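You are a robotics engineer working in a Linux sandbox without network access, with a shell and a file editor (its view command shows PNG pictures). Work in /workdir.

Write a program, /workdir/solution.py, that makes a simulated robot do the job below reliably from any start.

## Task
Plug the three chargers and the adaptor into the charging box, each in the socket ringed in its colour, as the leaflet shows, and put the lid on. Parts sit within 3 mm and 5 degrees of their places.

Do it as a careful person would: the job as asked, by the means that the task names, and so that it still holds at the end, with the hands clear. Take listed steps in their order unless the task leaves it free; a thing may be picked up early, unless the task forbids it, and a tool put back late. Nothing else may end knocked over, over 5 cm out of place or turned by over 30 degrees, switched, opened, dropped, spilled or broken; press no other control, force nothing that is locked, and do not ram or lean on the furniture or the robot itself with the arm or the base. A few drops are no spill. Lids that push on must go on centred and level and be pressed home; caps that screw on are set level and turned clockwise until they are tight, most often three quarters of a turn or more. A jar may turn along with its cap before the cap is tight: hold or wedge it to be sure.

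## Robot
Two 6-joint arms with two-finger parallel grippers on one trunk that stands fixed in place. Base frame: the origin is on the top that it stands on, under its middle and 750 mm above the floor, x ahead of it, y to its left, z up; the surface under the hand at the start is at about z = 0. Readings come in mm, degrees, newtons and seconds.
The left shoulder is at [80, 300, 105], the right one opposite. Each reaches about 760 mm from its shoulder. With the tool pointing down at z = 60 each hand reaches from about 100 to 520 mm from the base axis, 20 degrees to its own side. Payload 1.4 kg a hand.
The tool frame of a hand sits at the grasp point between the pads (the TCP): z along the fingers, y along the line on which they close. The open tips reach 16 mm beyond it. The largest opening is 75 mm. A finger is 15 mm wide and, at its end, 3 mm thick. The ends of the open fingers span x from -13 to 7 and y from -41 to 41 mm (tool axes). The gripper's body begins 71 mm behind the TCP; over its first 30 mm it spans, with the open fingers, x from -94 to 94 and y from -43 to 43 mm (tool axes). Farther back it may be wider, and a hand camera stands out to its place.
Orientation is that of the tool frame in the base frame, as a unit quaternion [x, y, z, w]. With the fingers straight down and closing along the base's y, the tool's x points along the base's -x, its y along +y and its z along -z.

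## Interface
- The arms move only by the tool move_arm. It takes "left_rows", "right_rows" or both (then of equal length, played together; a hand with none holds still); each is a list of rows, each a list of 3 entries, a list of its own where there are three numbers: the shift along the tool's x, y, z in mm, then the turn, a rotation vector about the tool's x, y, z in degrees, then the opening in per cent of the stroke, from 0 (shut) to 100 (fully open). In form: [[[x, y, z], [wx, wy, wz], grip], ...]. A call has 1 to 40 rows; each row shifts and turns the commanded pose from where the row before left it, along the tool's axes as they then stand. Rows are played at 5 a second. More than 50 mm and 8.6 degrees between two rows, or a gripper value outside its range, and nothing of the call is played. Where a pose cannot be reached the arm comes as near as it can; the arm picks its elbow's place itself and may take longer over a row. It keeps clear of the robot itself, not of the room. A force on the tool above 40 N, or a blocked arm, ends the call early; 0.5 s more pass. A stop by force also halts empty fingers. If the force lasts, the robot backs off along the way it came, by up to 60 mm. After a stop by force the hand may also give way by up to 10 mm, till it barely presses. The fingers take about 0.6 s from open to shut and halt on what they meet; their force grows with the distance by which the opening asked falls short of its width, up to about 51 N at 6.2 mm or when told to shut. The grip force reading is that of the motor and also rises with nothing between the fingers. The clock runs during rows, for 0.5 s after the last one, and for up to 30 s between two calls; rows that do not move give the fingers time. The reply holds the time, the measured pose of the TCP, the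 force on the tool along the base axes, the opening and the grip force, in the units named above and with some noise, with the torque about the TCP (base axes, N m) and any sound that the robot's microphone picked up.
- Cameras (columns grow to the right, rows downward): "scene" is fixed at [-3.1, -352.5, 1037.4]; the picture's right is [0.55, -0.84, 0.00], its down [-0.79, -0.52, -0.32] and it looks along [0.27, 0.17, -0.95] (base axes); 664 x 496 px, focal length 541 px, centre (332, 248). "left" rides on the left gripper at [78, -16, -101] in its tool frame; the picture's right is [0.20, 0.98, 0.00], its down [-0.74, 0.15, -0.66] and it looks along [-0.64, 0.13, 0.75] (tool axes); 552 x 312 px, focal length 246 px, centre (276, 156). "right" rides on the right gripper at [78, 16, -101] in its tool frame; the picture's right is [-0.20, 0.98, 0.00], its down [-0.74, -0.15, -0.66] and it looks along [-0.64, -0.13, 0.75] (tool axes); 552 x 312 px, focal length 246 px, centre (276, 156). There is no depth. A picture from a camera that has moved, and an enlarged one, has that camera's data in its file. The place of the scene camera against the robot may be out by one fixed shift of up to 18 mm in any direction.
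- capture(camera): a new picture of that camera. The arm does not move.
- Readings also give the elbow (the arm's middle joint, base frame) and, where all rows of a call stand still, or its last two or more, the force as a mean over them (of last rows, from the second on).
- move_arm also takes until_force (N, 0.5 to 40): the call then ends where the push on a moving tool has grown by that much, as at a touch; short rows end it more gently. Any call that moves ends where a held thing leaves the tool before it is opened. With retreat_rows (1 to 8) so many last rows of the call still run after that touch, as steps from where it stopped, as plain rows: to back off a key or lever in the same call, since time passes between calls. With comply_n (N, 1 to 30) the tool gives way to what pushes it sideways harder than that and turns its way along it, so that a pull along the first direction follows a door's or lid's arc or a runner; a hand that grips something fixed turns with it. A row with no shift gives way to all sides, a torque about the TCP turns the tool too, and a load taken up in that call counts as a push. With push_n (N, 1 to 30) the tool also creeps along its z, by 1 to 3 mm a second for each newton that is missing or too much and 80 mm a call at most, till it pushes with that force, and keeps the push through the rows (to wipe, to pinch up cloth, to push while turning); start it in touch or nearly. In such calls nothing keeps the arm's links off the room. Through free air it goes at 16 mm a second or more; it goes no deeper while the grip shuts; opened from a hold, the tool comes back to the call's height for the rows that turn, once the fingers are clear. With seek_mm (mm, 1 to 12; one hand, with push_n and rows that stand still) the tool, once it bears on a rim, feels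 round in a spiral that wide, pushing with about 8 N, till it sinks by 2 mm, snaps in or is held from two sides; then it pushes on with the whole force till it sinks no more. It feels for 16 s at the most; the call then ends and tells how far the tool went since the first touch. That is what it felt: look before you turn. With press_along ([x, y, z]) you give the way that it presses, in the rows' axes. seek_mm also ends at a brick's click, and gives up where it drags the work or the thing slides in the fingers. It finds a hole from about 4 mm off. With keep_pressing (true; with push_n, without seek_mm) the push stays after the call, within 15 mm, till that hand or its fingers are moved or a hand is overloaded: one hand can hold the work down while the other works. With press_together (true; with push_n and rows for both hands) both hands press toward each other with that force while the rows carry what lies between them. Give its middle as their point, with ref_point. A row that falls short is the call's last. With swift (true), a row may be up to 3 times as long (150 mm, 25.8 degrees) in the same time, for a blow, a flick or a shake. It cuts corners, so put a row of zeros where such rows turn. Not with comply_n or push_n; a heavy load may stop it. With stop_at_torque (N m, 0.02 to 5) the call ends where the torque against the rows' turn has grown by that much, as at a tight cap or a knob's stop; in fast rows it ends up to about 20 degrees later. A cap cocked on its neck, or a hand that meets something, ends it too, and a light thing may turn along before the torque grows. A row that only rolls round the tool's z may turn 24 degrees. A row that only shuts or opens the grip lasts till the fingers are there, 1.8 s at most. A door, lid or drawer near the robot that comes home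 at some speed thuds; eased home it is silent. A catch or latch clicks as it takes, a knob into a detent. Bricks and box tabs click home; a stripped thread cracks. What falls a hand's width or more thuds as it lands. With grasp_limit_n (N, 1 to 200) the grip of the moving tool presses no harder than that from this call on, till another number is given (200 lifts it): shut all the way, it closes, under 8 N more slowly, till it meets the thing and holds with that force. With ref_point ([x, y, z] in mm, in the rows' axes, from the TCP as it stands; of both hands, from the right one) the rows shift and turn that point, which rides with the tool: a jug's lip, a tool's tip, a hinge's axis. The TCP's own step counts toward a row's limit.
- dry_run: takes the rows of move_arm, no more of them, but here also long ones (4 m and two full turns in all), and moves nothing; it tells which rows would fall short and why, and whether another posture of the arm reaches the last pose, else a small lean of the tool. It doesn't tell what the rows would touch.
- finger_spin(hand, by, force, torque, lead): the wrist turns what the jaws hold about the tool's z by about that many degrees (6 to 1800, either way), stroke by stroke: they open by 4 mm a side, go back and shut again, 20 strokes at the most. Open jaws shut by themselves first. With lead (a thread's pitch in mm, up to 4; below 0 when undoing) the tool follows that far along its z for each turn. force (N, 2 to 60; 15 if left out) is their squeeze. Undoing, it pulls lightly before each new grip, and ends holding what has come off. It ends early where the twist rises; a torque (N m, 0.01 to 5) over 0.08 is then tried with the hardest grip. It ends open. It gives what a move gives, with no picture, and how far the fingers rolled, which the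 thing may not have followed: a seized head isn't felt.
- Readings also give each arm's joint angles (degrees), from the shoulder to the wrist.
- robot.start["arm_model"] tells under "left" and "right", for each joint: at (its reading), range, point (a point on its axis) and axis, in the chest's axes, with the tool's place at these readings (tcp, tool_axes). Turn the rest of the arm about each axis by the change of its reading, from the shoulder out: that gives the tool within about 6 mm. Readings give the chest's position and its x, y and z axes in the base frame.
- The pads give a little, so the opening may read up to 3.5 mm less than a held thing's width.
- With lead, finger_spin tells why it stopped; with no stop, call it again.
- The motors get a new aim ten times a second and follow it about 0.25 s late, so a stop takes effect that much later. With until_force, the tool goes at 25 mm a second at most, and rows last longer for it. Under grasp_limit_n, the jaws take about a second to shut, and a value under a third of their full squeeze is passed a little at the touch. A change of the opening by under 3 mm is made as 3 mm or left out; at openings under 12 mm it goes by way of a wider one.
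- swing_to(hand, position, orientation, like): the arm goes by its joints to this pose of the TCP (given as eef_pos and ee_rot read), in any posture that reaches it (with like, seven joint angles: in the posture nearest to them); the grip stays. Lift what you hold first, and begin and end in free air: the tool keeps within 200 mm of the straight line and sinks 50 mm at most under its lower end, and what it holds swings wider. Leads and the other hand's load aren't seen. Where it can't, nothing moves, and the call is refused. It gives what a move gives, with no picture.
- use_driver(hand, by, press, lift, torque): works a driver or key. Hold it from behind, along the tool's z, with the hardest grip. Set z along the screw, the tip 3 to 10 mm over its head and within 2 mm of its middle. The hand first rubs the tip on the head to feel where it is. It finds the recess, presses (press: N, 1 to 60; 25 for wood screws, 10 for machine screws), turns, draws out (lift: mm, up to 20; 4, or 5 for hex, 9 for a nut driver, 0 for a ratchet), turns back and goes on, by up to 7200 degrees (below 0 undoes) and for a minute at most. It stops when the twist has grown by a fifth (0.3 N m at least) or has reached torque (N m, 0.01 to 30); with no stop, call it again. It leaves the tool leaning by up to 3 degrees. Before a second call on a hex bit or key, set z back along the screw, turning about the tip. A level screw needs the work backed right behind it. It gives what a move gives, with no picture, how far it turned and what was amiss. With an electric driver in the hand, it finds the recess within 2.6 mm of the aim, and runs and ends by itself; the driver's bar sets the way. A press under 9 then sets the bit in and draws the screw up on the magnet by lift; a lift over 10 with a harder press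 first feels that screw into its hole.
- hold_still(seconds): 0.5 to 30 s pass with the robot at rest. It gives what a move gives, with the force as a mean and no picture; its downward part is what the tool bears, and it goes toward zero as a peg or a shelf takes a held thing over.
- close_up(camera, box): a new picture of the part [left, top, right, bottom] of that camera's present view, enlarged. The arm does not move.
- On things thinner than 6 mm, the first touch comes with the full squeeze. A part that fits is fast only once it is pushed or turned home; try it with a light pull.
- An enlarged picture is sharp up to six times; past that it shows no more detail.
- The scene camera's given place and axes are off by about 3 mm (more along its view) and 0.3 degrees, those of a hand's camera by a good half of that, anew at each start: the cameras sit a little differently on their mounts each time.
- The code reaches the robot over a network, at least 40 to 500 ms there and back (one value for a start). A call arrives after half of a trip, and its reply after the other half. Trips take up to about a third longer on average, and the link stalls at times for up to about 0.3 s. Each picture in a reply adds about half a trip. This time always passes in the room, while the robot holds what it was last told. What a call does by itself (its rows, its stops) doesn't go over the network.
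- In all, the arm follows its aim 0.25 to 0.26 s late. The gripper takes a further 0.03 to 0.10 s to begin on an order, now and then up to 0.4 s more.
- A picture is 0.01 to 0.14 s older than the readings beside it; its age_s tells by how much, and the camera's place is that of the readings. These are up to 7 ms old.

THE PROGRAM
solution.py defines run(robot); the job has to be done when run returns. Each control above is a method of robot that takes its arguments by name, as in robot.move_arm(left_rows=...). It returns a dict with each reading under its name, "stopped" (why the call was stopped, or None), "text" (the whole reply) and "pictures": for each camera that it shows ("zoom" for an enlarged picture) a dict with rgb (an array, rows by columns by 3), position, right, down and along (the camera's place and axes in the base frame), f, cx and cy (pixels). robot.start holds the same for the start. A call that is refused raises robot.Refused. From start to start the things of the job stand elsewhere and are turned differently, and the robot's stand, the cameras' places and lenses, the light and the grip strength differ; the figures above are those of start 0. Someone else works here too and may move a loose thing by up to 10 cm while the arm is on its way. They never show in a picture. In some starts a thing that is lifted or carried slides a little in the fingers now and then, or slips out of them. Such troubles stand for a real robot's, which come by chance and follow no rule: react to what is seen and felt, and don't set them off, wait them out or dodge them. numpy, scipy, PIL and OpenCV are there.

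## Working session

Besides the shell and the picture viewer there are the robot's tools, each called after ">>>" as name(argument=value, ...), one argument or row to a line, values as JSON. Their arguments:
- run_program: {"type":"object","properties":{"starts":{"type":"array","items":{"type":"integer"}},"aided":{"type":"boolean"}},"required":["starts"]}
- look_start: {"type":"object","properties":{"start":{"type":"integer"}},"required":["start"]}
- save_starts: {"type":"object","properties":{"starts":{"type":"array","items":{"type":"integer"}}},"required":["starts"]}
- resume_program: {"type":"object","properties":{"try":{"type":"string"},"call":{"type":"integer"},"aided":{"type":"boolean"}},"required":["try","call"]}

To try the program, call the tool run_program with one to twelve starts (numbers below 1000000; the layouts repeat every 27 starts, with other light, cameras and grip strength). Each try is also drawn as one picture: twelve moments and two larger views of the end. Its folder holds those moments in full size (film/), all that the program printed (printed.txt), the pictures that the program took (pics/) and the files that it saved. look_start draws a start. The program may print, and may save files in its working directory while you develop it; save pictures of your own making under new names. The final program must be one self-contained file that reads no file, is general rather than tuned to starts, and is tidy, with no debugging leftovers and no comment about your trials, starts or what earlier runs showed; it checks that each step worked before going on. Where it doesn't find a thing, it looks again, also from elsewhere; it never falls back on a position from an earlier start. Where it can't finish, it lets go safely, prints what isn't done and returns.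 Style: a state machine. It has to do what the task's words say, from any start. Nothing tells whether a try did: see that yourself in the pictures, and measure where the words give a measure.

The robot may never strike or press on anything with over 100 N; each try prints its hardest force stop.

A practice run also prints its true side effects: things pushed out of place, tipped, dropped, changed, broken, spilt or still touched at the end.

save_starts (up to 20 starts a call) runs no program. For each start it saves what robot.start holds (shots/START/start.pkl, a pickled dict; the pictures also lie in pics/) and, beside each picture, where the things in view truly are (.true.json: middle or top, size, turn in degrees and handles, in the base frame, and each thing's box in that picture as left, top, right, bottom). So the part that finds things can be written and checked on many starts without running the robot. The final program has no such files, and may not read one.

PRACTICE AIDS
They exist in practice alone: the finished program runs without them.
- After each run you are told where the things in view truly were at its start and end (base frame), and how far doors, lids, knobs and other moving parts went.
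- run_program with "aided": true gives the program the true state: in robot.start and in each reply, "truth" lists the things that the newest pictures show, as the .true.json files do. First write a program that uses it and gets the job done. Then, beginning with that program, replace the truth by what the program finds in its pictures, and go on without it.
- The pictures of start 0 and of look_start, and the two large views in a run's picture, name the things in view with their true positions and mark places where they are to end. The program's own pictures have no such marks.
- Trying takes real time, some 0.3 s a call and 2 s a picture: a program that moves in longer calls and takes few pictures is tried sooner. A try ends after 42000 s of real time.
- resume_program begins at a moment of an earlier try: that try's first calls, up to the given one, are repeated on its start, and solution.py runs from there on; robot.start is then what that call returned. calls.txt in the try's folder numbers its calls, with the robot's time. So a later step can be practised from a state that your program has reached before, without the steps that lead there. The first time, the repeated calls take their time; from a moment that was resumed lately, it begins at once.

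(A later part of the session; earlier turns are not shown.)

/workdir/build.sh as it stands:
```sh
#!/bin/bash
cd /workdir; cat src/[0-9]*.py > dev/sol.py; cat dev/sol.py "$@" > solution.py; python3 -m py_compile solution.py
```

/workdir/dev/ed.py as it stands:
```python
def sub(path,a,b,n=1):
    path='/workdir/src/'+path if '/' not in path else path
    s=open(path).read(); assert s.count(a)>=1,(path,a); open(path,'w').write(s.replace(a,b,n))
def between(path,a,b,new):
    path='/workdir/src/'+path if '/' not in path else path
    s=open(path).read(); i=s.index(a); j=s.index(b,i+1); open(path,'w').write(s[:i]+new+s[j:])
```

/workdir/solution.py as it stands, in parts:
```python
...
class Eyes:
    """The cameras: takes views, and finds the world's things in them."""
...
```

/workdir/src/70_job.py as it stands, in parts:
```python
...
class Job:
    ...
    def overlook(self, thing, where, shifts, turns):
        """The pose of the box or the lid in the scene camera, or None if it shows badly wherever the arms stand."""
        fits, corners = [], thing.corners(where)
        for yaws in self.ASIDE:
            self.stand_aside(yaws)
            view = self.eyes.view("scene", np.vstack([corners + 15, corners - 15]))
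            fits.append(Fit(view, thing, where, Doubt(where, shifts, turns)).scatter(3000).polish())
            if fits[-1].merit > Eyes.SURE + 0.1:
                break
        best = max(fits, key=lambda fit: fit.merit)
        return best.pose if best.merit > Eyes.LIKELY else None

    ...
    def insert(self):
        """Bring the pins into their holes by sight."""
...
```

View /workdir/view/m.jpg

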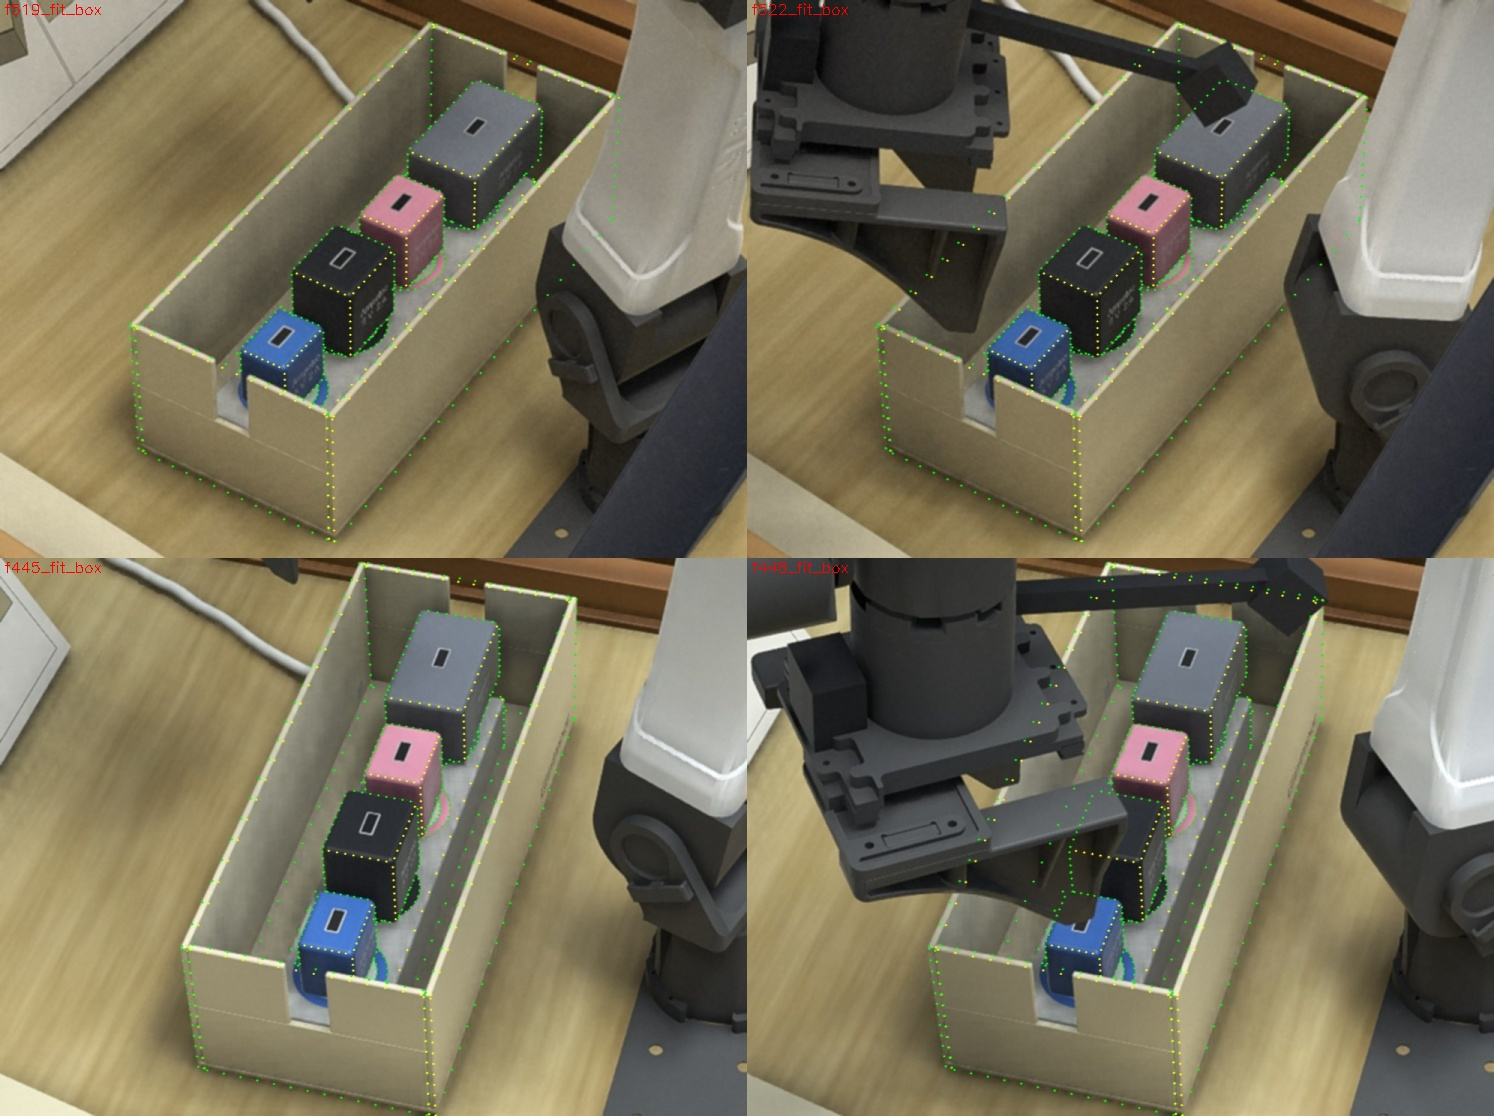

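```bash
cd /workdir && python3 - <<'EOF'
import sys; sys.path.insert(0,'dev')
from ed import *
sub('70_job.py',"return best.pose if best.merit > Eyes.LIKELY else None","return best.pose if best.merit > Eyes.PLAUSIBLE else None")
EOF
./build.sh && cp solution.py dev/clean_081.py && rm dev/clean_080.py && awk 'length>120' solution.py; python3 -m pyflakes solution.py 2>&1 | head; diff dev/clean_061.py solution.py
```

```text
python3.13: No module named pyflakes
1292a1293,1296
>     def covered(self):
>         """Whether the lid lies on the box."""
>         return self.lid.pose is not None and self.lid.pose[2, 3] > BOX_HEIGHT / 2
> 
1661a1666
>     ASIDE = ((50, -20), (-25, 40), (90, 85))  # yaws of the arms: what one pair hides of the scene, another shows
1672a1678,1679
>         self.open_box = None  # the box's pose in the scene camera before the lid hid it
>         self.sight_errors = {side: np.zeros(2) for side in BASES}  # of the box's place as sighted for the lid
1689a1697,1700
>     def stand_aside(self, yaws):
>         for arm, yaw in zip(self.arms.values(), yaws):
>             self.move(arm, arm.upright(yaw))
> 
1794,1796c1805,1806
<         for yaws in ((50, -20), (-25, 40), (90, 85)):
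<             for arm, yaw in zip(self.arms.values(), yaws):
<                 self.move(arm, arm.upright(yaw))
---
>         for yaws in self.ASIDE:
>             self.stand_aside(yaws)
1854,1856c1864,1866
<         """Learn the arm's errors from views of the box in very different postures."""
<         box = self.world.box
<         rings = carry(box.pose, [(0, y, STRIP_TOP) for y in SOCKETS.values()])
---
>         """Learn the arm's errors from views in very different postures: of the box, or of the lid that hides it."""
>         mark, height = (self.world.lid, BOX_HEIGHT) if self.world.covered() else (self.world.box, STRIP_TOP)
>         targets = carry(self.world.box.pose, [(0, y, height) for y in SOCKETS.values()])
1859c1869
<             q, costs = viewpoints(self.world, arm, rings, (190, 230, 280, 340))
---
>             q, costs = viewpoints(self.world, arm, targets, (190, 230, 280, 340))
1862c1872
<                 self.lose(box, f"is not made out by the {arm.side} hand's camera")
---
>                 self.lose(mark, f"is not made out by the {arm.side} hand's camera")
1867c1877
<             fit = self.eyes.fit(arm.side, self.eyes.view(arm.side), box, box.pose, 0.1, 0.1).scatter(4000).polish()
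---
>             fit = self.eyes.fit(arm.side, self.eyes.view(arm.side), mark, mark.pose, 0.1, 0.1).scatter(4000).polish()
1869c1879
<                 arm.calibrate(box.pose @ inverse(fit.pose) @ fit.view.pose)
---
>                 arm.calibrate(mark.pose @ inverse(fit.pose) @ fit.view.pose)
1888a1899,1910
>     def overlook(self, thing, where, shifts, turns):
>         """The pose of the box or the lid in the scene camera, or None if it shows badly wherever the arms stand."""
>         fits, corners = [], thing.corners(where)
>         for yaws in self.ASIDE:
>             self.stand_aside(yaws)
>             view = self.eyes.view("scene", np.vstack([corners + 15, corners - 15]))
>             fits.append(Fit(view, thing, where, Doubt(where, shifts, turns)).scatter(3000).polish())
>             if fits[-1].merit > Eyes.SURE + 0.1:
>                 break
>         best = max(fits, key=lambda fit: fit.merit)
>         return best.pose if best.merit > Eyes.PLAUSIBLE else None
> 
1949c1971,1972
<         if not self.look_at(self.arm, lid.solids()[1].corners()[1::2], (240, 290), near, anew=anew):
---
>         handle = lid.solids()[1].corners()[1::2]
>         if not any(self.look_at(self.arm, handle, far, near, anew=anew) for far in ((240, 290), (170, 200))):
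1951c1974
<         if lid.pose[2, 3] > BOX_HEIGHT / 2:
---
>         if self.world.covered():
1971c1994
<         """The lid will hide the box: measure it beforehand, from the posture that puts the lid on."""
---
>         """The lid will hide the box: measure it beforehand, from above and from the posture that puts the lid on."""
1974c1997,1998
<         if station.final and not self.world.over_box(self.part.centre()):
---
>         if station.final and not self.world.covered():
>             self.open_box = self.overlook(box, box.pose, (5, 5, 7), 0.6)
1980c2004
<             self.box_sighted = True
---
>             box.pose, self.box_sighted = shift(*-self.sight_errors[self.arm.side]) @ box.pose, True
2213c2237
<         """How far a pose of the lid lies beside its seat, and how high its highest corner is over it."""
---
>         """How a pose of the lid lies beside its seat, and how high its middle and its highest corner are over it."""
2216c2240
<         return np.linalg.norm(misses.mean(0)[:2]), misses[:, 2].mean(), misses[:, 2].max()
---
>         return misses.mean(0)[:2], misses[:, 2].mean(), misses[:, 2].max()
2233c2257
<             if aside < 4 and height < 1.5:
---
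>             if np.linalg.norm(aside) < 4 and height < 1.5:
2242c2266
<         """See that the lid lies on the box, centred and level."""
---
>         """See that the lid lies level, and that the scene camera has it centred on where it had the open box."""
2249,2251c2273,2280
<         aside, _, highest = self.lid_miss(lid.pose)
<         if aside > 4.5 or highest > 3.8:
<             raise Setback("the lid does not lie flat on the box")
---
>         aside, height, highest = self.lid_miss(lid.pose)
>         if self.open_box is not None:
>             seat = shift(z=height) @ self.open_box @ self.seat
>             if (seen := self.overlook(lid, seat, (6, 6, 0.5), 0.6)) is not None:
>                 self.sight_errors[self.arm.side] += (seen - seat)[:2, 3] - aside
>                 aside = (seen - seat)[:2, 3]
>         if np.linalg.norm(aside) > 3.5 or height > 1.3 or highest > 4.5:
>             raise Setback("the lid does not lie centred and flat on the box")
```

>>> run_program(
  starts=[450,451,452,453,454,455,456,457,458,459,460,461],
)

```text
start 450: the program ran to its end; ended at 847 s after 562 calls; force stops 0; side effects: none; picture: runs/081_start450/film.png
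truly, at the start (base frame, mm): blue charger middle [101.0, -568.0, 13.0], turned -95.0 degrees; black charger middle [52.0, -450.0, 17.0], turned -11.0 degrees; pink charger middle [434.0, -409.0, 14.0], turned 73.0 degrees; grey adaptor middle [363.0, -668.0, 20.0], turned 153.0 degrees; charging box lid middle [282.0, -77.0, 18.0], turned 12.0 degrees; leaflet middle [559.0, 290.0, 133.0], turned -90.0 degrees; charging box middle [270.0, -320.0, 41.0], turned -90.0 degrees; camera body middle [337.0, 134.0, 18.0], turned -78.0 degrees; leaflet middle [601.0, -295.0, 133.0], turned -90.0 degrees; camera bracket middle [356.0, 488.0, 9.0], turned -96.0 degrees; steel thumb nut middle [225.0, 150.0, 8.0], turned 90.0 degrees; battery cover middle [350.0, 50.0, 8.0], turned -105.0 degrees; charger holder middle [320.0, -555.0, 14.0], turned -90.0 degrees; camera battery middle [230.0, 60.0, 14.0], turned -15.0 degrees; charging box cord middle [543.0, -548.0, 21.0]
truly, at the end (base frame, mm): blue charger middle [270.0, -232.0, 42.0], turned 90.0 degrees; charging box lid middle [269.0, -320.0, 94.0], turned 90.0 degrees; charging box middle [270.0, -320.0, 41.0], turned -90.0 degrees; camera bracket middle [356.0, 488.0, 9.0], turned -96.0 degrees; charger holder middle [320.0, -556.0, 14.0], turned -90.0 degrees; leaflet middle [601.0, -295.0, 133.0], turned -90.0 degrees; charging box cord middle [543.0, -548.0, 21.0]; camera body middle [337.0, 134.0, 18.0], turned -78.0 degrees; leaflet middle [559.0, 290.0, 133.0], turned -90.0 degrees

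start 451: the program ran to its end; ended at 863 s after 530 calls; force stops 0; side effects: none; picture: runs/081_start451/film.png
truly, at the start (base frame, mm): blue charger middle [152.0, -176.0, 13.0], turned 6.0 degrees; black charger middle [358.0, -482.0, 17.0], turned 82.0 degrees; pink charger middle [157.0, -472.0, 14.0], turned 177.0 degrees; grey adaptor middle [432.0, -13.0, 20.0], turned 118.0 degrees; charging box lid middle [330.0, 119.0, 18.0], turned -2.0 degrees; camera body middle [337.0, 334.0, 18.0], turned -78.0 degrees; battery cover middle [350.0, 250.0, 8.0], turned -105.0 degrees; charger holder middle [320.0, -355.0, 14.0], turned -90.0 degrees; charging box cord middle [543.0, -348.0, 21.0]; camera battery middle [230.0, 260.0, 14.0], turned -15.0 degrees; steel thumb nut middle [225.0, 350.0, 8.0], turned 90.0 degrees; charging box middle [270.0, -120.0, 41.0], turned -90.0 degrees; leaflet middle [559.0, 490.0, 133.0], turned -90.0 degrees; leaflet middle [598.0, -68.0, 133.0], turned -91.0 degrees; charging box plug middle [687.0, -420.0, 160.0], turned -90.0 degrees
truly, at the end (base frame, mm): charging box lid middle [270.0, -120.0, 94.0], turned -90.0 degrees; charger holder middle [320.0, -355.0, 14.0], turned -90.0 degrees; steel thumb nut middle [225.0, 350.0, 8.0], turned 90.0 degrees; camera body middle [337.0, 334.0, 18.0], turned -78.0 degrees; camera battery middle [230.0, 260.0, 14.0], turned -15.0 degrees; battery cover middle [350.0, 250.0, 8.0], turned -105.0 degrees; charging box middle [270.0, -120.0, 41.0], turned -90.0 degrees; charging box cord middle [543.0, -348.0, 21.0]; leaflet middle [559.0, 490.0, 133.0], turned -90.0 degrees; charging box plug middle [687.0, -420.0, 160.0], turned -90.0 degrees

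start 452: the program ran to its end; ended at 862 s after 511 calls; force stops 0; side effects: none; picture: runs/081_start452/film.png
truly, at the start (base frame, mm): blue charger middle [417.0, -1.0, 13.0], turned 74.0 degrees; black charger middle [142.0, 38.0, 17.0], turned 88.0 degrees; pink charger middle [285.0, -95.0, 14.0], turned -121.0 degrees; grey adaptor middle [239.0, -277.0, 20.0], turned 41.0 degrees; charging box lid middle [251.0, 300.0, 18.0], turned -2.0 degrees; battery cover middle [350.0, 450.0, 8.0], turned -105.0 degrees; charger holder middle [320.0, -155.0, 14.0], turned -90.0 degrees; charging box cord middle [543.0, -148.0, 21.0]; leaflet middle [593.0, 139.0, 133.0], turned -91.0 degrees; charging box middle [270.0, 80.0, 41.0], turned -90.0 degrees; camera body middle [337.0, 534.0, 18.0], turned -78.0 degrees; charging box plug middle [687.0, -220.0, 160.0], turned -90.0 degrees; steel thumb nut middle [225.0, 550.0, 8.0], turned 90.0 degrees; leaflet middle [559.0, 690.0, 133.0], turned -90.0 degrees
truly, at the end (base frame, mm): black charger middle [270.0, 116.0, 46.0], turned 90.0 degrees; grey adaptor middle [270.0, -4.0, 43.0], turned 90.0 degrees; charging box lid middle [270.0, 80.0, 94.0], turned -90.0 degrees; camera battery middle [230.0, 460.0, 14.0], turned -15.0 degrees; steel thumb nut middle [225.0, 550.0, 8.0], turned 90.0 degrees; battery cover middle [350.0, 450.0, 8.0], turned -105.0 degrees; camera body middle [337.0, 534.0, 18.0], turned -78.0 degrees; charger holder middle [320.0, -151.0, 14.0], turned -90.0 degrees; charging box cord middle [543.0, -148.0, 21.0]; charging box middle [270.0, 80.0, 41.0], turned -90.0 degrees; leaflet middle [559.0, 690.0, 133.0], turned -90.0 degrees

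start 453: the program ran to its end; ended at 824 s after 476 calls; force stops 0; side effects: none; picture: runs/081_start453/film.png
truly, at the start (base frame, mm): blue charger middle [352.0, -146.0, 13.0], turned -140.0 degrees; black charger middle [48.0, -480.0, 17.0], turned -124.0 degrees; pink charger middle [321.0, -455.0, 37.0], turned -180.0 degrees; grey adaptor middle [83.0, -152.0, 20.0], turned -7.0 degrees; charging box lid middle [233.0, 47.0, 18.0], turned -179.0 degrees; leaflet middle [509.0, 390.0, 133.0], turned -90.0 degrees; camera body middle [287.0, 234.0, 18.0], turned -78.0 degrees; leaflet middle [536.0, -161.0, 133.0], turned -86.0 degrees; battery cover middle [300.0, 150.0, 8.0], turned -105.0 degrees; charging box cord middle [493.0, -448.0, 21.0]; charging box middle [220.0, -220.0, 41.0], turned -90.0 degrees; charger holder middle [270.0, -455.0, 14.0], turned -90.0 degrees; steel thumb nut middle [175.0, 250.0, 8.0], turned 90.0 degrees; camera battery middle [180.0, 160.0, 14.0], turned -15.0 degrees; camera bracket middle [306.0, 588.0, 9.0], turned -96.0 degrees; charging box plug middle [637.0, -520.0, 160.0], turned -90.0 degrees
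truly, at the end (base frame, mm): blue charger middle [220.0, -132.0, 42.0], turned 90.0 degrees; black charger middle [220.0, -185.0, 46.0], turned 90.0 degrees; pink charger middle [220.0, -236.0, 44.0], turned -90.0 degrees; grey adaptor middle [220.0, -304.0, 43.0], turned 90.0 degrees; charging box lid middle [220.0, -220.0, 94.0], turned -90.0 degrees; charger holder middle [270.0, -454.0, 14.0], turned -89.0 degrees; charging box middle [220.0, -220.0, 41.0], turned -90.0 degrees; steel thumb nut middle [175.0, 250.0, 8.0], turned 90.0 degrees; camera body middle [287.0, 234.0, 18.0], turned -78.0 degrees; charging box cord middle [493.0, -448.0, 21.0]; leaflet middle [509.0, 390.0, 133.0], turned -90.0 degrees; camera battery middle [180.0, 160.0, 14.0], turned -15.0 degrees; battery cover middle [300.0, 150.0, 8.0], turned -105.0 degrees; leaflet middle [536.0, -161.0, 133.0], turned -86.0 degrees; charging box plug middle [637.0, -520.0, 160.0], turned -90.0 degrees

start 454: the program ran to its end; ended at 544 s after 355 calls; force stops 0; side effects: none; picture: runs/081_start454/film.png
truly, at the start (base frame, mm): blue charger middle [432.0, -545.0, 35.0], turned 179.0 degrees; black charger middle [29.0, -533.0, 17.0], turned -6.0 degrees; pink charger middle [438.0, -226.0, 14.0], turned -161.0 degrees; grey adaptor middle [390.0, -642.0, 20.0], turned -162.0 degrees; charging box lid middle [238.0, -79.0, 18.0], turned 13.0 degrees; leaflet middle [559.0, 290.0, 133.0], turned -90.0 degrees; charger holder middle [316.0, -543.0, 14.0], turned -91.0 degrees; camera body middle [337.0, 134.0, 18.0], turned -78.0 degrees; camera bracket middle [356.0, 488.0, 9.0], turned -96.0 degrees; wrist cuff middle [235.0, 440.0, 44.0], turned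 -82.0 degrees; steel thumb nut middle [225.0, 150.0, 8.0], turned 90.0 degrees; battery cover middle [350.0, 50.0, 8.0], turned -105.0 degrees; marker block middle [240.0, 535.0, 16.0], turned -100.0 degrees; camera battery middle [230.0, 60.0, 14.0], turned -15.0 degrees; charging box middle [270.0, -320.0, 41.0], turned -90.0 degrees; charging box cord middle [543.0, -548.0, 21.0]
truly, at the end (base frame, mm): charging box lid middle [270.0, -320.0, 94.0], turned 90.0 degrees; wrist cuff middle [235.0, 440.0, 44.0], turned -82.0 degrees; charging box middle [270.0, -320.0, 41.0], turned -90.0 degrees; marker block middle [240.0, 535.0, 16.0], turned -100.0 degrees; camera bracket middle [356.0, 488.0, 9.0], turned -96.0 degrees; charger holder middle [316.0, -544.0, 14.0], turned -91.0 degrees; steel thumb nut middle [225.0, 150.0, 8.0], turned 90.0 degrees; leaflet middle [599.0, -286.0, 133.0], turned -89.0 degrees; charging box cord middle [543.0, -548.0, 21.0]; camera body middle [337.0, 134.0, 18.0], turned -78.0 degrees; leaflet middle [559.0, 290.0, 133.0], turned -90.0 degrees; camera battery middle [230.0, 60.0, 14.0], turned -15.0 degrees

start 455: the program ran to its end; ended at 762 s after 453 calls; force stops 0; side effects: none; picture: runs/081_start455/film.png
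truly, at the start (base frame, mm): blue charger middle [417.0, 45.0, 13.0], turned -18.0 degrees; black charger middle [127.0, -140.0, 17.0], turned -96.0 degrees; pink charger middle [154.0, 14.0, 14.0], turned 148.0 degrees; grey adaptor middle [235.0, -257.0, 20.0], turned -4.0 degrees; charging box lid middle [319.0, 337.0, 18.0], turned 2.0 degrees; battery cover middle [350.0, 450.0, 8.0], turned -105.0 degrees; charger holder middle [320.0, -155.0, 14.0], turned -90.0 degrees; charging box cord middle [543.0, -148.0, 21.0]; camera battery middle [230.0, 460.0, 14.0], turned -15.0 degrees; leaflet middle [590.0, 118.0, 133.0], turned -93.0 degrees; charging box middle [270.0, 80.0, 41.0], turned -90.0 degrees; camera body middle [337.0, 534.0, 18.0], turned -78.0 degrees; charging box plug middle [687.0, -220.0, 160.0], turned -90.0 degrees; steel thumb nut middle [225.0, 550.0, 8.0], turned 90.0 degrees; leaflet middle [559.0, 690.0, 133.0], turned -90.0 degrees
truly, at the end (base frame, mm): charging box lid middle [270.0, 79.0, 94.0], turned -90.0 degrees; camera battery middle [230.0, 460.0, 14.0], turned -15.0 degrees; battery cover middle [350.0, 450.0, 8.0], turned -105.0 degrees; camera body middle [337.0, 534.0, 18.0], turned -78.0 degrees; charger holder middle [320.0, -150.0, 14.0], turned -90.0 degrees; charging box cord middle [543.0, -148.0, 21.0]; charging box middle [270.0, 80.0, 41.0], turned -90.0 degrees; leaflet middle [559.0, 690.0, 133.0], turned -90.0 degrees

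start 456: the program ran to its end; ended at 1224 s after 639 calls; force stops 0; side effects: none; picture: runs/081_start456/film.png
truly, at the start (base frame, mm): blue charger middle [404.0, -4.0, 13.0], turned 81.0 degrees; black charger middle [123.0, 54.0, 17.0], turned -157.0 degrees; grey adaptor middle [275.0, -258.0, 20.0], turned 45.0 degrees; charging box lid middle [307.0, 341.0, 18.0], turned -5.0 degrees; battery cover middle [350.0, 450.0, 8.0], turned -105.0 degrees; charger holder middle [320.0, -155.0, 14.0], turned -90.0 degrees; leaflet middle [599.0, 200.0, 133.0], turned -91.0 degrees; charging box cord middle [543.0, -148.0, 21.0]; camera battery middle [230.0, 460.0, 14.0], turned -15.0 degrees; charging box middle [270.0, 80.0, 41.0], turned -90.0 degrees; camera body middle [337.0, 534.0, 18.0], turned -78.0 degrees; charging box plug middle [687.0, -220.0, 160.0], turned -90.0 degrees; steel thumb nut middle [225.0, 550.0, 8.0], turned 90.0 degrees; leaflet middle [559.0, 690.0, 133.0], turned -90.0 degrees
truly, at the end (base frame, mm): blue charger middle [270.0, 168.0, 42.0], turned -90.0 degrees; charging box lid middle [270.0, 79.0, 94.0], turned -90.0 degrees; camera battery middle [230.0, 460.0, 14.0], turned -15.0 degrees; steel thumb nut middle [225.0, 550.0, 8.0], turned 90.0 degrees; battery cover middle [350.0, 450.0, 8.0], turned -105.0 degrees; camera body middle [337.0, 534.0, 18.0], turned -78.0 degrees; charger holder middle [320.0, -154.0, 14.0], turned -90.0 degrees; charging box cord middle [543.0, -148.0, 21.0]; charging box middle [270.0, 80.0, 41.0], turned -90.0 degrees; leaflet middle [559.0, 690.0, 133.0], turned -90.0 degrees; charging box plug middle [687.0, -220.0, 160.0], turned -90.0 degrees

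start 457: the program ran to its end; ended at 982 s after 623 calls; force stops 0; side effects: none; picture: runs/081_start457/film.png
truly, at the start (base frame, mm): blue charger middle [125.0, -120.0, 13.0], turned -175.0 degrees; black charger middle [294.0, -309.0, 17.0], turned 51.0 degrees; pink charger middle [316.0, 162.0, 14.0], turned 10.0 degrees; grey adaptor middle [356.0, -1.0, 20.0], turned 56.0 degrees; charging box lid middle [255.0, 279.0, 18.0], turned -1.0 degrees; charging box cord middle [493.0, -198.0, 21.0]; battery cover middle [300.0, 400.0, 8.0], turned -105.0 degrees; charger holder middle [261.0, -197.0, 14.0], turned -87.0 degrees; camera body middle [287.0, 484.0, 18.0], turned -78.0 degrees; leaflet middle [542.0, 90.0, 133.0], turned -89.0 degrees; camera battery middle [180.0, 410.0, 14.0], turned -15.0 degrees; charging box middle [220.0, 30.0, 41.0], turned -90.0 degrees; leaflet middle [509.0, 640.0, 133.0], turned -90.0 degrees
truly, at the end (base frame, mm): charging box lid middle [222.0, 29.0, 94.0], turned -88.0 degrees; camera battery middle [180.0, 410.0, 14.0], turned -15.0 degrees; camera body middle [287.0, 484.0, 18.0], turned -78.0 degrees; battery cover middle [300.0, 400.0, 8.0], turned -105.0 degrees; charger holder middle [400.0, -404.0, 14.0], turned -80.0 degrees; charging box cord middle [498.0, -199.0, 21.0]; leaflet middle [509.0, 640.0, 133.0], turned -90.0 degrees; charging box plug middle [637.0, -270.0, 160.0], turned -90.0 degrees; charging box middle [222.0, 29.0, 41.0], turned -88.0 degrees

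start 458: the program ran to its end; ended at 850 s after 529 calls; force stops 0; side effects: none; picture: runs/081_start458/film.png
truly, at the start (base frame, mm): blue charger middle [135.0, -604.0, 13.0], turned 178.0 degrees; black charger middle [417.0, -464.0, 17.0], turned -51.0 degrees; pink charger middle [236.0, -591.0, 14.0], turned 31.0 degrees; grey adaptor middle [99.0, -509.0, 20.0], turned -144.0 degrees; charging box lid middle [253.0, -181.0, 18.0], turned 11.0 degrees; camera bracket middle [356.0, 388.0, 9.0], turned -96.0 degrees; leaflet middle [559.0, 190.0, 133.0], turned -90.0 degrees; wrist cuff middle [235.0, 340.0, 44.0], turned -82.0 degrees; leaflet middle [576.0, -385.0, 133.0], turned -90.0 degrees; charging box middle [270.0, -420.0, 41.0], turned -90.0 degrees; marker block middle [240.0, 435.0, 16.0], turned -100.0 degrees; battery cover middle [350.0, -50.0, 8.0], turned -105.0 degrees; steel thumb nut middle [225.0, 50.0, 8.0], turned 90.0 degrees; camera battery middle [230.0, -40.0, 14.0], turned -15.0 degrees; charger holder middle [320.0, -655.0, 14.0], turned -90.0 degrees; charging box cord middle [543.0, -648.0, 21.0]
truly, at the end (base frame, mm): grey adaptor middle [270.0, -504.0, 43.0], turned 90.0 degrees; charging box lid middle [270.0, -419.0, 94.0], turned -90.0 degrees; charging box middle [270.0, -420.0, 41.0], turned -90.0 degrees; marker block middle [240.0, 435.0, 16.0], turned -100.0 degrees; camera bracket middle [356.0, 388.0, 9.0], turned -96.0 degrees; leaflet middle [576.0, -385.0, 133.0], turned -90.0 degrees; charger holder middle [320.0, -655.0, 14.0], turned -90.0 degrees; camera battery middle [230.0, -40.0, 14.0], turned -15.0 degrees; battery cover middle [350.0, -50.0, 8.0], turned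 -105.0 degrees; card holder middle [100.0, 835.0, 10.0], turned -90.0 degrees; charging box cord middle [543.0, -648.0, 21.0]; cooler fan middle [-15.0, 800.0, 6.0], turned -100.0 degrees; steel thumb nut middle [225.0, 50.0, 8.0], turned 90.0 degrees

start 459: the program ran to its end; ended at 795 s after 481 calls; force stops 0; side effects: none; picture: runs/081_start459/film.png
truly, at the start (base frame, mm): blue charger middle [458.0, -412.0, 35.0], turned 169.0 degrees; black charger middle [404.0, -156.0, 17.0], turned -29.0 degrees; pink charger middle [121.0, -169.0, 14.0], turned -29.0 degrees; grey adaptor middle [263.0, -419.0, 25.0], turned -22.0 degrees; charging box lid middle [234.0, 124.0, 18.0], turned 11.0 degrees; camera body middle [337.0, 334.0, 18.0], turned -78.0 degrees; battery cover middle [350.0, 250.0, 8.0], turned -105.0 degrees; charger holder middle [344.0, -391.0, 14.0], turned -101.0 degrees; charging box cord middle [543.0, -348.0, 21.0]; camera battery middle [230.0, 260.0, 14.0], turned -15.0 degrees; steel thumb nut middle [225.0, 350.0, 8.0], turned 90.0 degrees; charging box middle [270.0, -120.0, 41.0], turned -90.0 degrees; leaflet middle [559.0, 490.0, 133.0], turned -90.0 degrees; leaflet middle [594.0, -55.0, 133.0], turned -91.0 degrees; charging box plug middle [687.0, -420.0, 160.0], turned -90.0 degrees; camera bracket middle [356.0, 688.0, 9.0], turned -96.0 degrees
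truly, at the end (base frame, mm): blue charger middle [270.0, -32.0, 42.0], turned -90.0 degrees; black charger middle [270.0, -84.0, 46.0], turned 90.0 degrees; charging box lid middle [270.0, -120.0, 94.0], turned 90.0 degrees; charger holder middle [344.0, -392.0, 14.0], turned -101.0 degrees; steel thumb nut middle [225.0, 350.0, 8.0], turned 90.0 degrees; camera body middle [337.0, 334.0, 18.0], turned -78.0 degrees; camera battery middle [230.0, 260.0, 14.0], turned -15.0 degrees; charging box middle [270.0, -120.0, 41.0], turned -90.0 degrees; battery cover middle [350.0, 250.0, 8.0], turned -105.0 degrees; camera bracket middle [356.0, 688.0, 9.0], turned -96.0 degrees; charging box cord middle [543.0, -348.0, 21.0]; leaflet middle [559.0, 490.0, 133.0], turned -90.0 degrees; charging box plug middle [687.0, -420.0, 160.0], turned -90.0 degrees

start 460: the program ran to its end; ended at 1265 s after 662 calls; force stops 0; side effects: none; picture: runs/081_start460/film.png
truly, at the start (base frame, mm): blue charger middle [458.0, -254.0, 35.0], turned -174.0 degrees; black charger middle [141.0, 32.0, 17.0], turned 17.0 degrees; pink charger middle [149.0, -67.0, 14.0], turned 107.0 degrees; grey adaptor middle [381.0, 46.0, 20.0], turned -68.0 degrees; charging box lid middle [338.0, 211.0, 18.0], turned 178.0 degrees; battery cover middle [350.0, 350.0, 8.0], turned -105.0 degrees; charger holder middle [343.0, -267.0, 14.0], turned -84.0 degrees; camera body middle [337.0, 434.0, 18.0], turned -78.0 degrees; charging box cord middle [543.0, -248.0, 21.0]; camera battery middle [230.0, 360.0, 14.0], turned -15.0 degrees; charging box plug middle [687.0, -320.0, 160.0], turned -90.0 degrees; charging box middle [270.0, -20.0, 41.0], turned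 -90.0 degrees; leaflet middle [598.0, 35.0, 133.0], turned -89.0 degrees; leaflet middle [559.0, 590.0, 133.0], turned -90.0 degrees
truly, at the end (base frame, mm): charging box lid middle [269.0, -20.0, 94.0], turned 90.0 degrees; steel thumb nut middle [225.0, 450.0, 8.0], turned 90.0 degrees; camera battery middle [230.0, 360.0, 14.0], turned -15.0 degrees; charger holder middle [343.0, -267.0, 14.0], turned -83.0 degrees; camera body middle [337.0, 434.0, 18.0], turned -78.0 degrees; battery cover middle [350.0, 350.0, 8.0], turned -105.0 degrees; charging box cord middle [543.0, -248.0, 21.0]; charging box middle [270.0, -20.0, 41.0], turned -90.0 degrees; leaflet middle [559.0, 590.0, 133.0], turned -90.0 degrees; charging box plug middle [687.0, -320.0, 160.0], turned -90.0 degrees

start 461: the program ran to its end; ended at 855 s after 526 calls; force stops 0; side effects: none; picture: runs/081_start461/film.png
truly, at the start (base frame, mm): black charger middle [156.0, -498.0, 17.0], turned -98.0 degrees; pink charger middle [1.0, -572.0, 14.0], turned -163.0 degrees; grey adaptor middle [354.0, -307.0, 20.0], turned -57.0 degrees; charging box lid middle [257.0, -83.0, 18.0], turned -7.0 degrees; leaflet middle [510.0, 291.0, 133.0], turned -90.0 degrees; leaflet middle [544.0, -280.0, 133.0], turned -90.0 degrees; charging box middle [220.0, -320.0, 41.0], turned -90.0 degrees; camera body middle [287.0, 134.0, 18.0], turned -78.0 degrees; camera bracket middle [306.0, 488.0, 9.0], turned -96.0 degrees; battery cover middle [300.0, 50.0, 8.0], turned -105.0 degrees; charging box cord middle [493.0, -548.0, 21.0]; charger holder middle [264.0, -553.0, 14.0], turned -90.0 degrees; camera battery middle [180.0, 60.0, 14.0], turned -15.0 degrees
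truly, at the end (base frame, mm): blue charger middle [220.0, -232.0, 42.0], turned 90.0 degrees; charging box lid middle [220.0, -319.0, 94.0], turned -90.0 degrees; charging box middle [220.0, -320.0, 41.0], turned -90.0 degrees; camera bracket middle [306.0, 488.0, 9.0], turned -96.0 degrees; charger holder middle [265.0, -557.0, 14.0], turned -91.0 degrees; leaflet middle [544.0, -280.0, 133.0], turned -90.0 degrees; charging box cord middle [493.0, -548.0, 21.0]; leaflet middle [510.0, 291.0, 133.0], turned -90.0 degrees; camera body middle [287.0, 134.0, 18.0], turned -78.0 degrees; camera battery middle [180.0, 60.0, 14.0], turned -15.0 degrees; battery cover middle [300.0, 50.0, 8.0], turned -105.0 degrees
```

View /workdir/runs/081_start457/film.png

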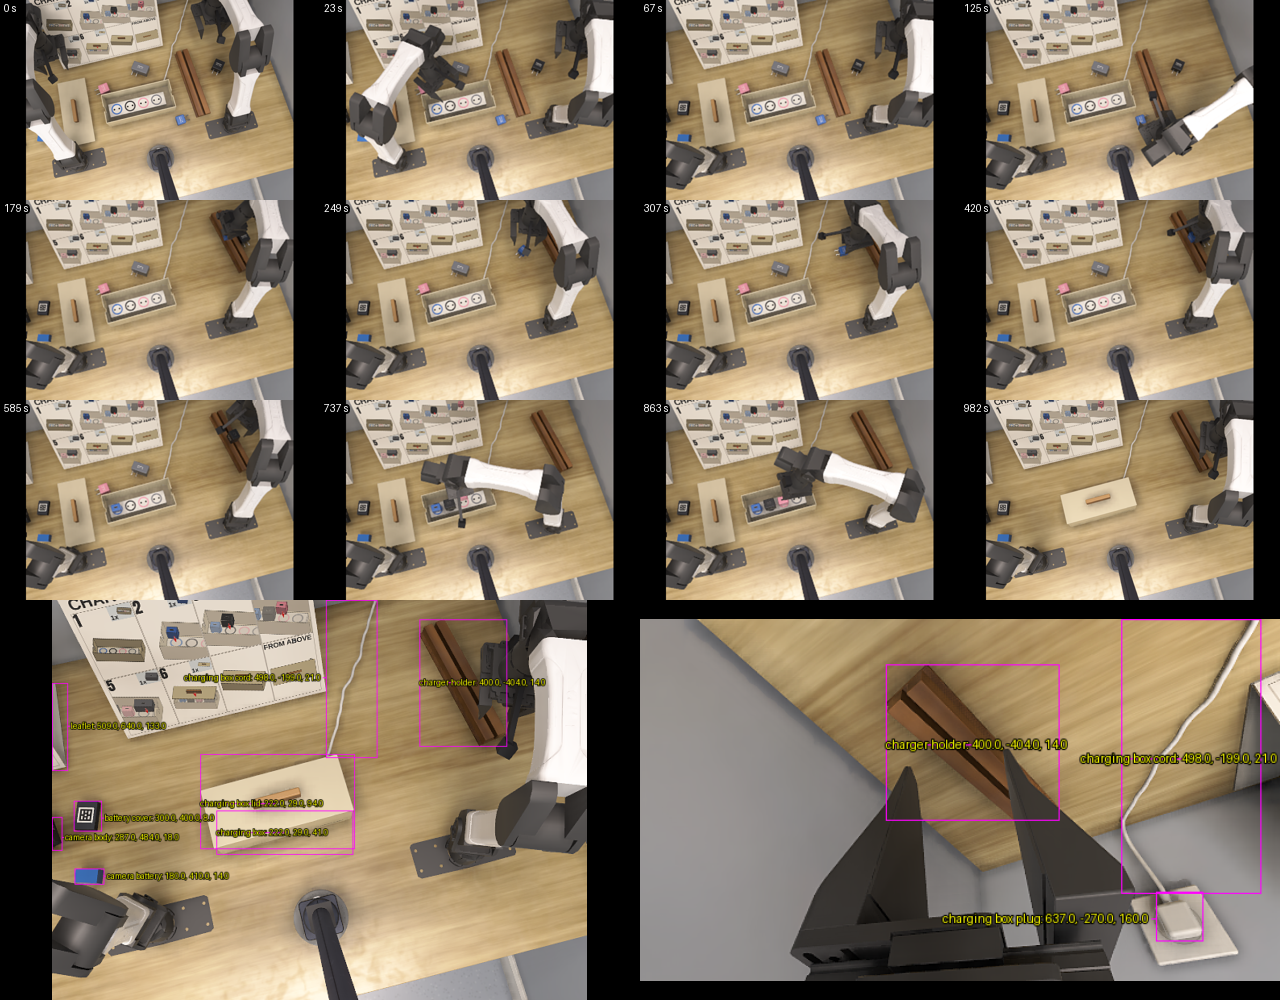

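```bash
cd /workdir; ls runs/081_start457/pics/*_scene.png; head -5 runs/081_start457/calls.txt | cut -c1-200; cat runs/081_start457/printed.txt; ls runs/081_start457/pics | wc -l
```

```text
runs/081_start457/pics/000_scene.png
runs/081_start457/pics/001_scene.png
runs/081_start457/pics/002_scene.png
runs/081_start457/pics/016_scene.png
runs/081_start457/pics/259_scene.png
1 0.1 s capture
2 0.3 s capture
3 1.8 s close_up
4 2.9 s close_up
5 3.4 s close_up
356
```

```bash
cd /workdir; ls runs/081_start457 | head; ls runs/081_start457/pics | wc -l; sed -n 1,140p runs/081_start457/calls.txt | cut -c1-170
```

```text
calls.txt
film
film.png
pics
printed.txt
solution.py
356
1 0.1 s capture
2 0.3 s capture
3 1.8 s close_up
4 2.9 s close_up
5 3.4 s close_up
6 3.9 s close_up
7 5.0 s close_up
8 5.8 s close_up
9 6.5 s close_up
10 7.2 s close_up
11 8.0 s close_up
12 11.8 s move_arm
13 14.1 s move_arm
14 14.2 s capture
15 22.6 s move_arm
16 22.7 s capture
17 31.5 s move_arm
18 31.5 s capture
19 37.2 s move_arm
20 37.3 s capture
21 46.5 s move_arm
22 47.4 s move_arm
23 47.5 s capture
24 49.9 s move_arm
25 50.0 s capture
26 52.4 s move_arm
27 52.4 s capture
28 53.8 s move_arm
29 57.6 s move_arm
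30 57.6 s close_up
31 57.8 s close_up
32 67.2 s move_arm
33 71.3 s move_arm
34 71.4 s capture
35 80.5 s move_arm
36 80.6 s capture
37 89.7 s move_arm
38 91.2 s move_arm
39 91.3 s capture
40 93.6 s move_arm
41 93.8 s capture
42 100.0 s move_arm
43 100.1 s capture
44 103.8 s move_arm
45 103.9 s capture
46 105.3 s move_arm
47 113.5 s move_arm
48 113.6 s close_up
49 113.8 s close_up
50 125.0 s dry_run
51 126.4 s move_arm
52 130.8 s move_arm
53 130.8 s close_up
54 131.9 s move_arm
55 133.5 s move_arm
56 133.5 s close_up
57 134.6 s move_arm
58 136.0 s move_arm
59 136.9 s move_arm
60 137.0 s close_up
61 140.9 s dry_run
62 144.5 s dry_run
63 147.4 s dry_run
64 150.0 s dry_run
65 151.1 s move_arm
66 151.2 s close_up
67 152.0 s move_arm
68 152.8 s move_arm
69 154.1 s move_arm
70 155.1 s move_arm
71 156.4 s move_arm
72 157.4 s move_arm
73 157.5 s close_up
74 160.3 s dry_run
75 161.4 s move_arm
76 161.4 s close_up
77 165.8 s move_arm
78 166.8 s move_arm
79 168.9 s move_arm
80 170.3 s move_arm
81 171.2 s move_arm
82 172.6 s move_arm
83 174.8 s move_arm
84 174.8 s close_up
85 178.8 s dry_run
86 185.0 s move_arm
87 185.0 s close_up
88 186.3 s move_arm
89 189.2 s move_arm
90 190.6 s move_arm
91 192.0 s move_arm
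92 193.5 s move_arm
93 196.2 s move_arm
94 199.7 s move_arm
95 199.7 s close_up
96 199.9 s close_up
97 201.7 s dry_run
98 203.1 s move_arm
99 204.8 s move_arm
100 204.9 s close_up
101 206.2 s move_arm
102 208.1 s move_arm
103 208.2 s close_up
104 209.2 s move_arm
105 210.2 s move_arm
106 211.6 s move_arm
107 212.5 s move_arm
108 213.9 s move_arm
109 216.3 s move_arm
110 219.0 s move_arm
111 221.6 s move_arm
112 221.6 s close_up
113 221.8 s close_up
114 224.0 s dry_run
115 225.3 s move_arm
116 227.5 s move_arm
117 227.6 s close_up
118 228.8 s move_arm
119 230.6 s move_arm
120 230.6 s close_up
121 231.7 s move_arm
122 232.7 s move_arm
123 234.0 s move_arm
124 235.0 s move_arm
125 236.3 s move_arm
126 238.8 s move_arm
127 243.0 s move_arm
128 245.8 s move_arm
129 245.9 s close_up
130 246.0 s close_up
131 249.1 s dry_run
132 250.5 s move_arm
133 253.2 s move_arm
134 253.3 s close_up
135 254.5 s move_arm
136 255.5 s move_arm
137 257.2 s move_arm
138 258.6 s move_arm
139 258.6 s close_up
140 259.9 s move_arm
```

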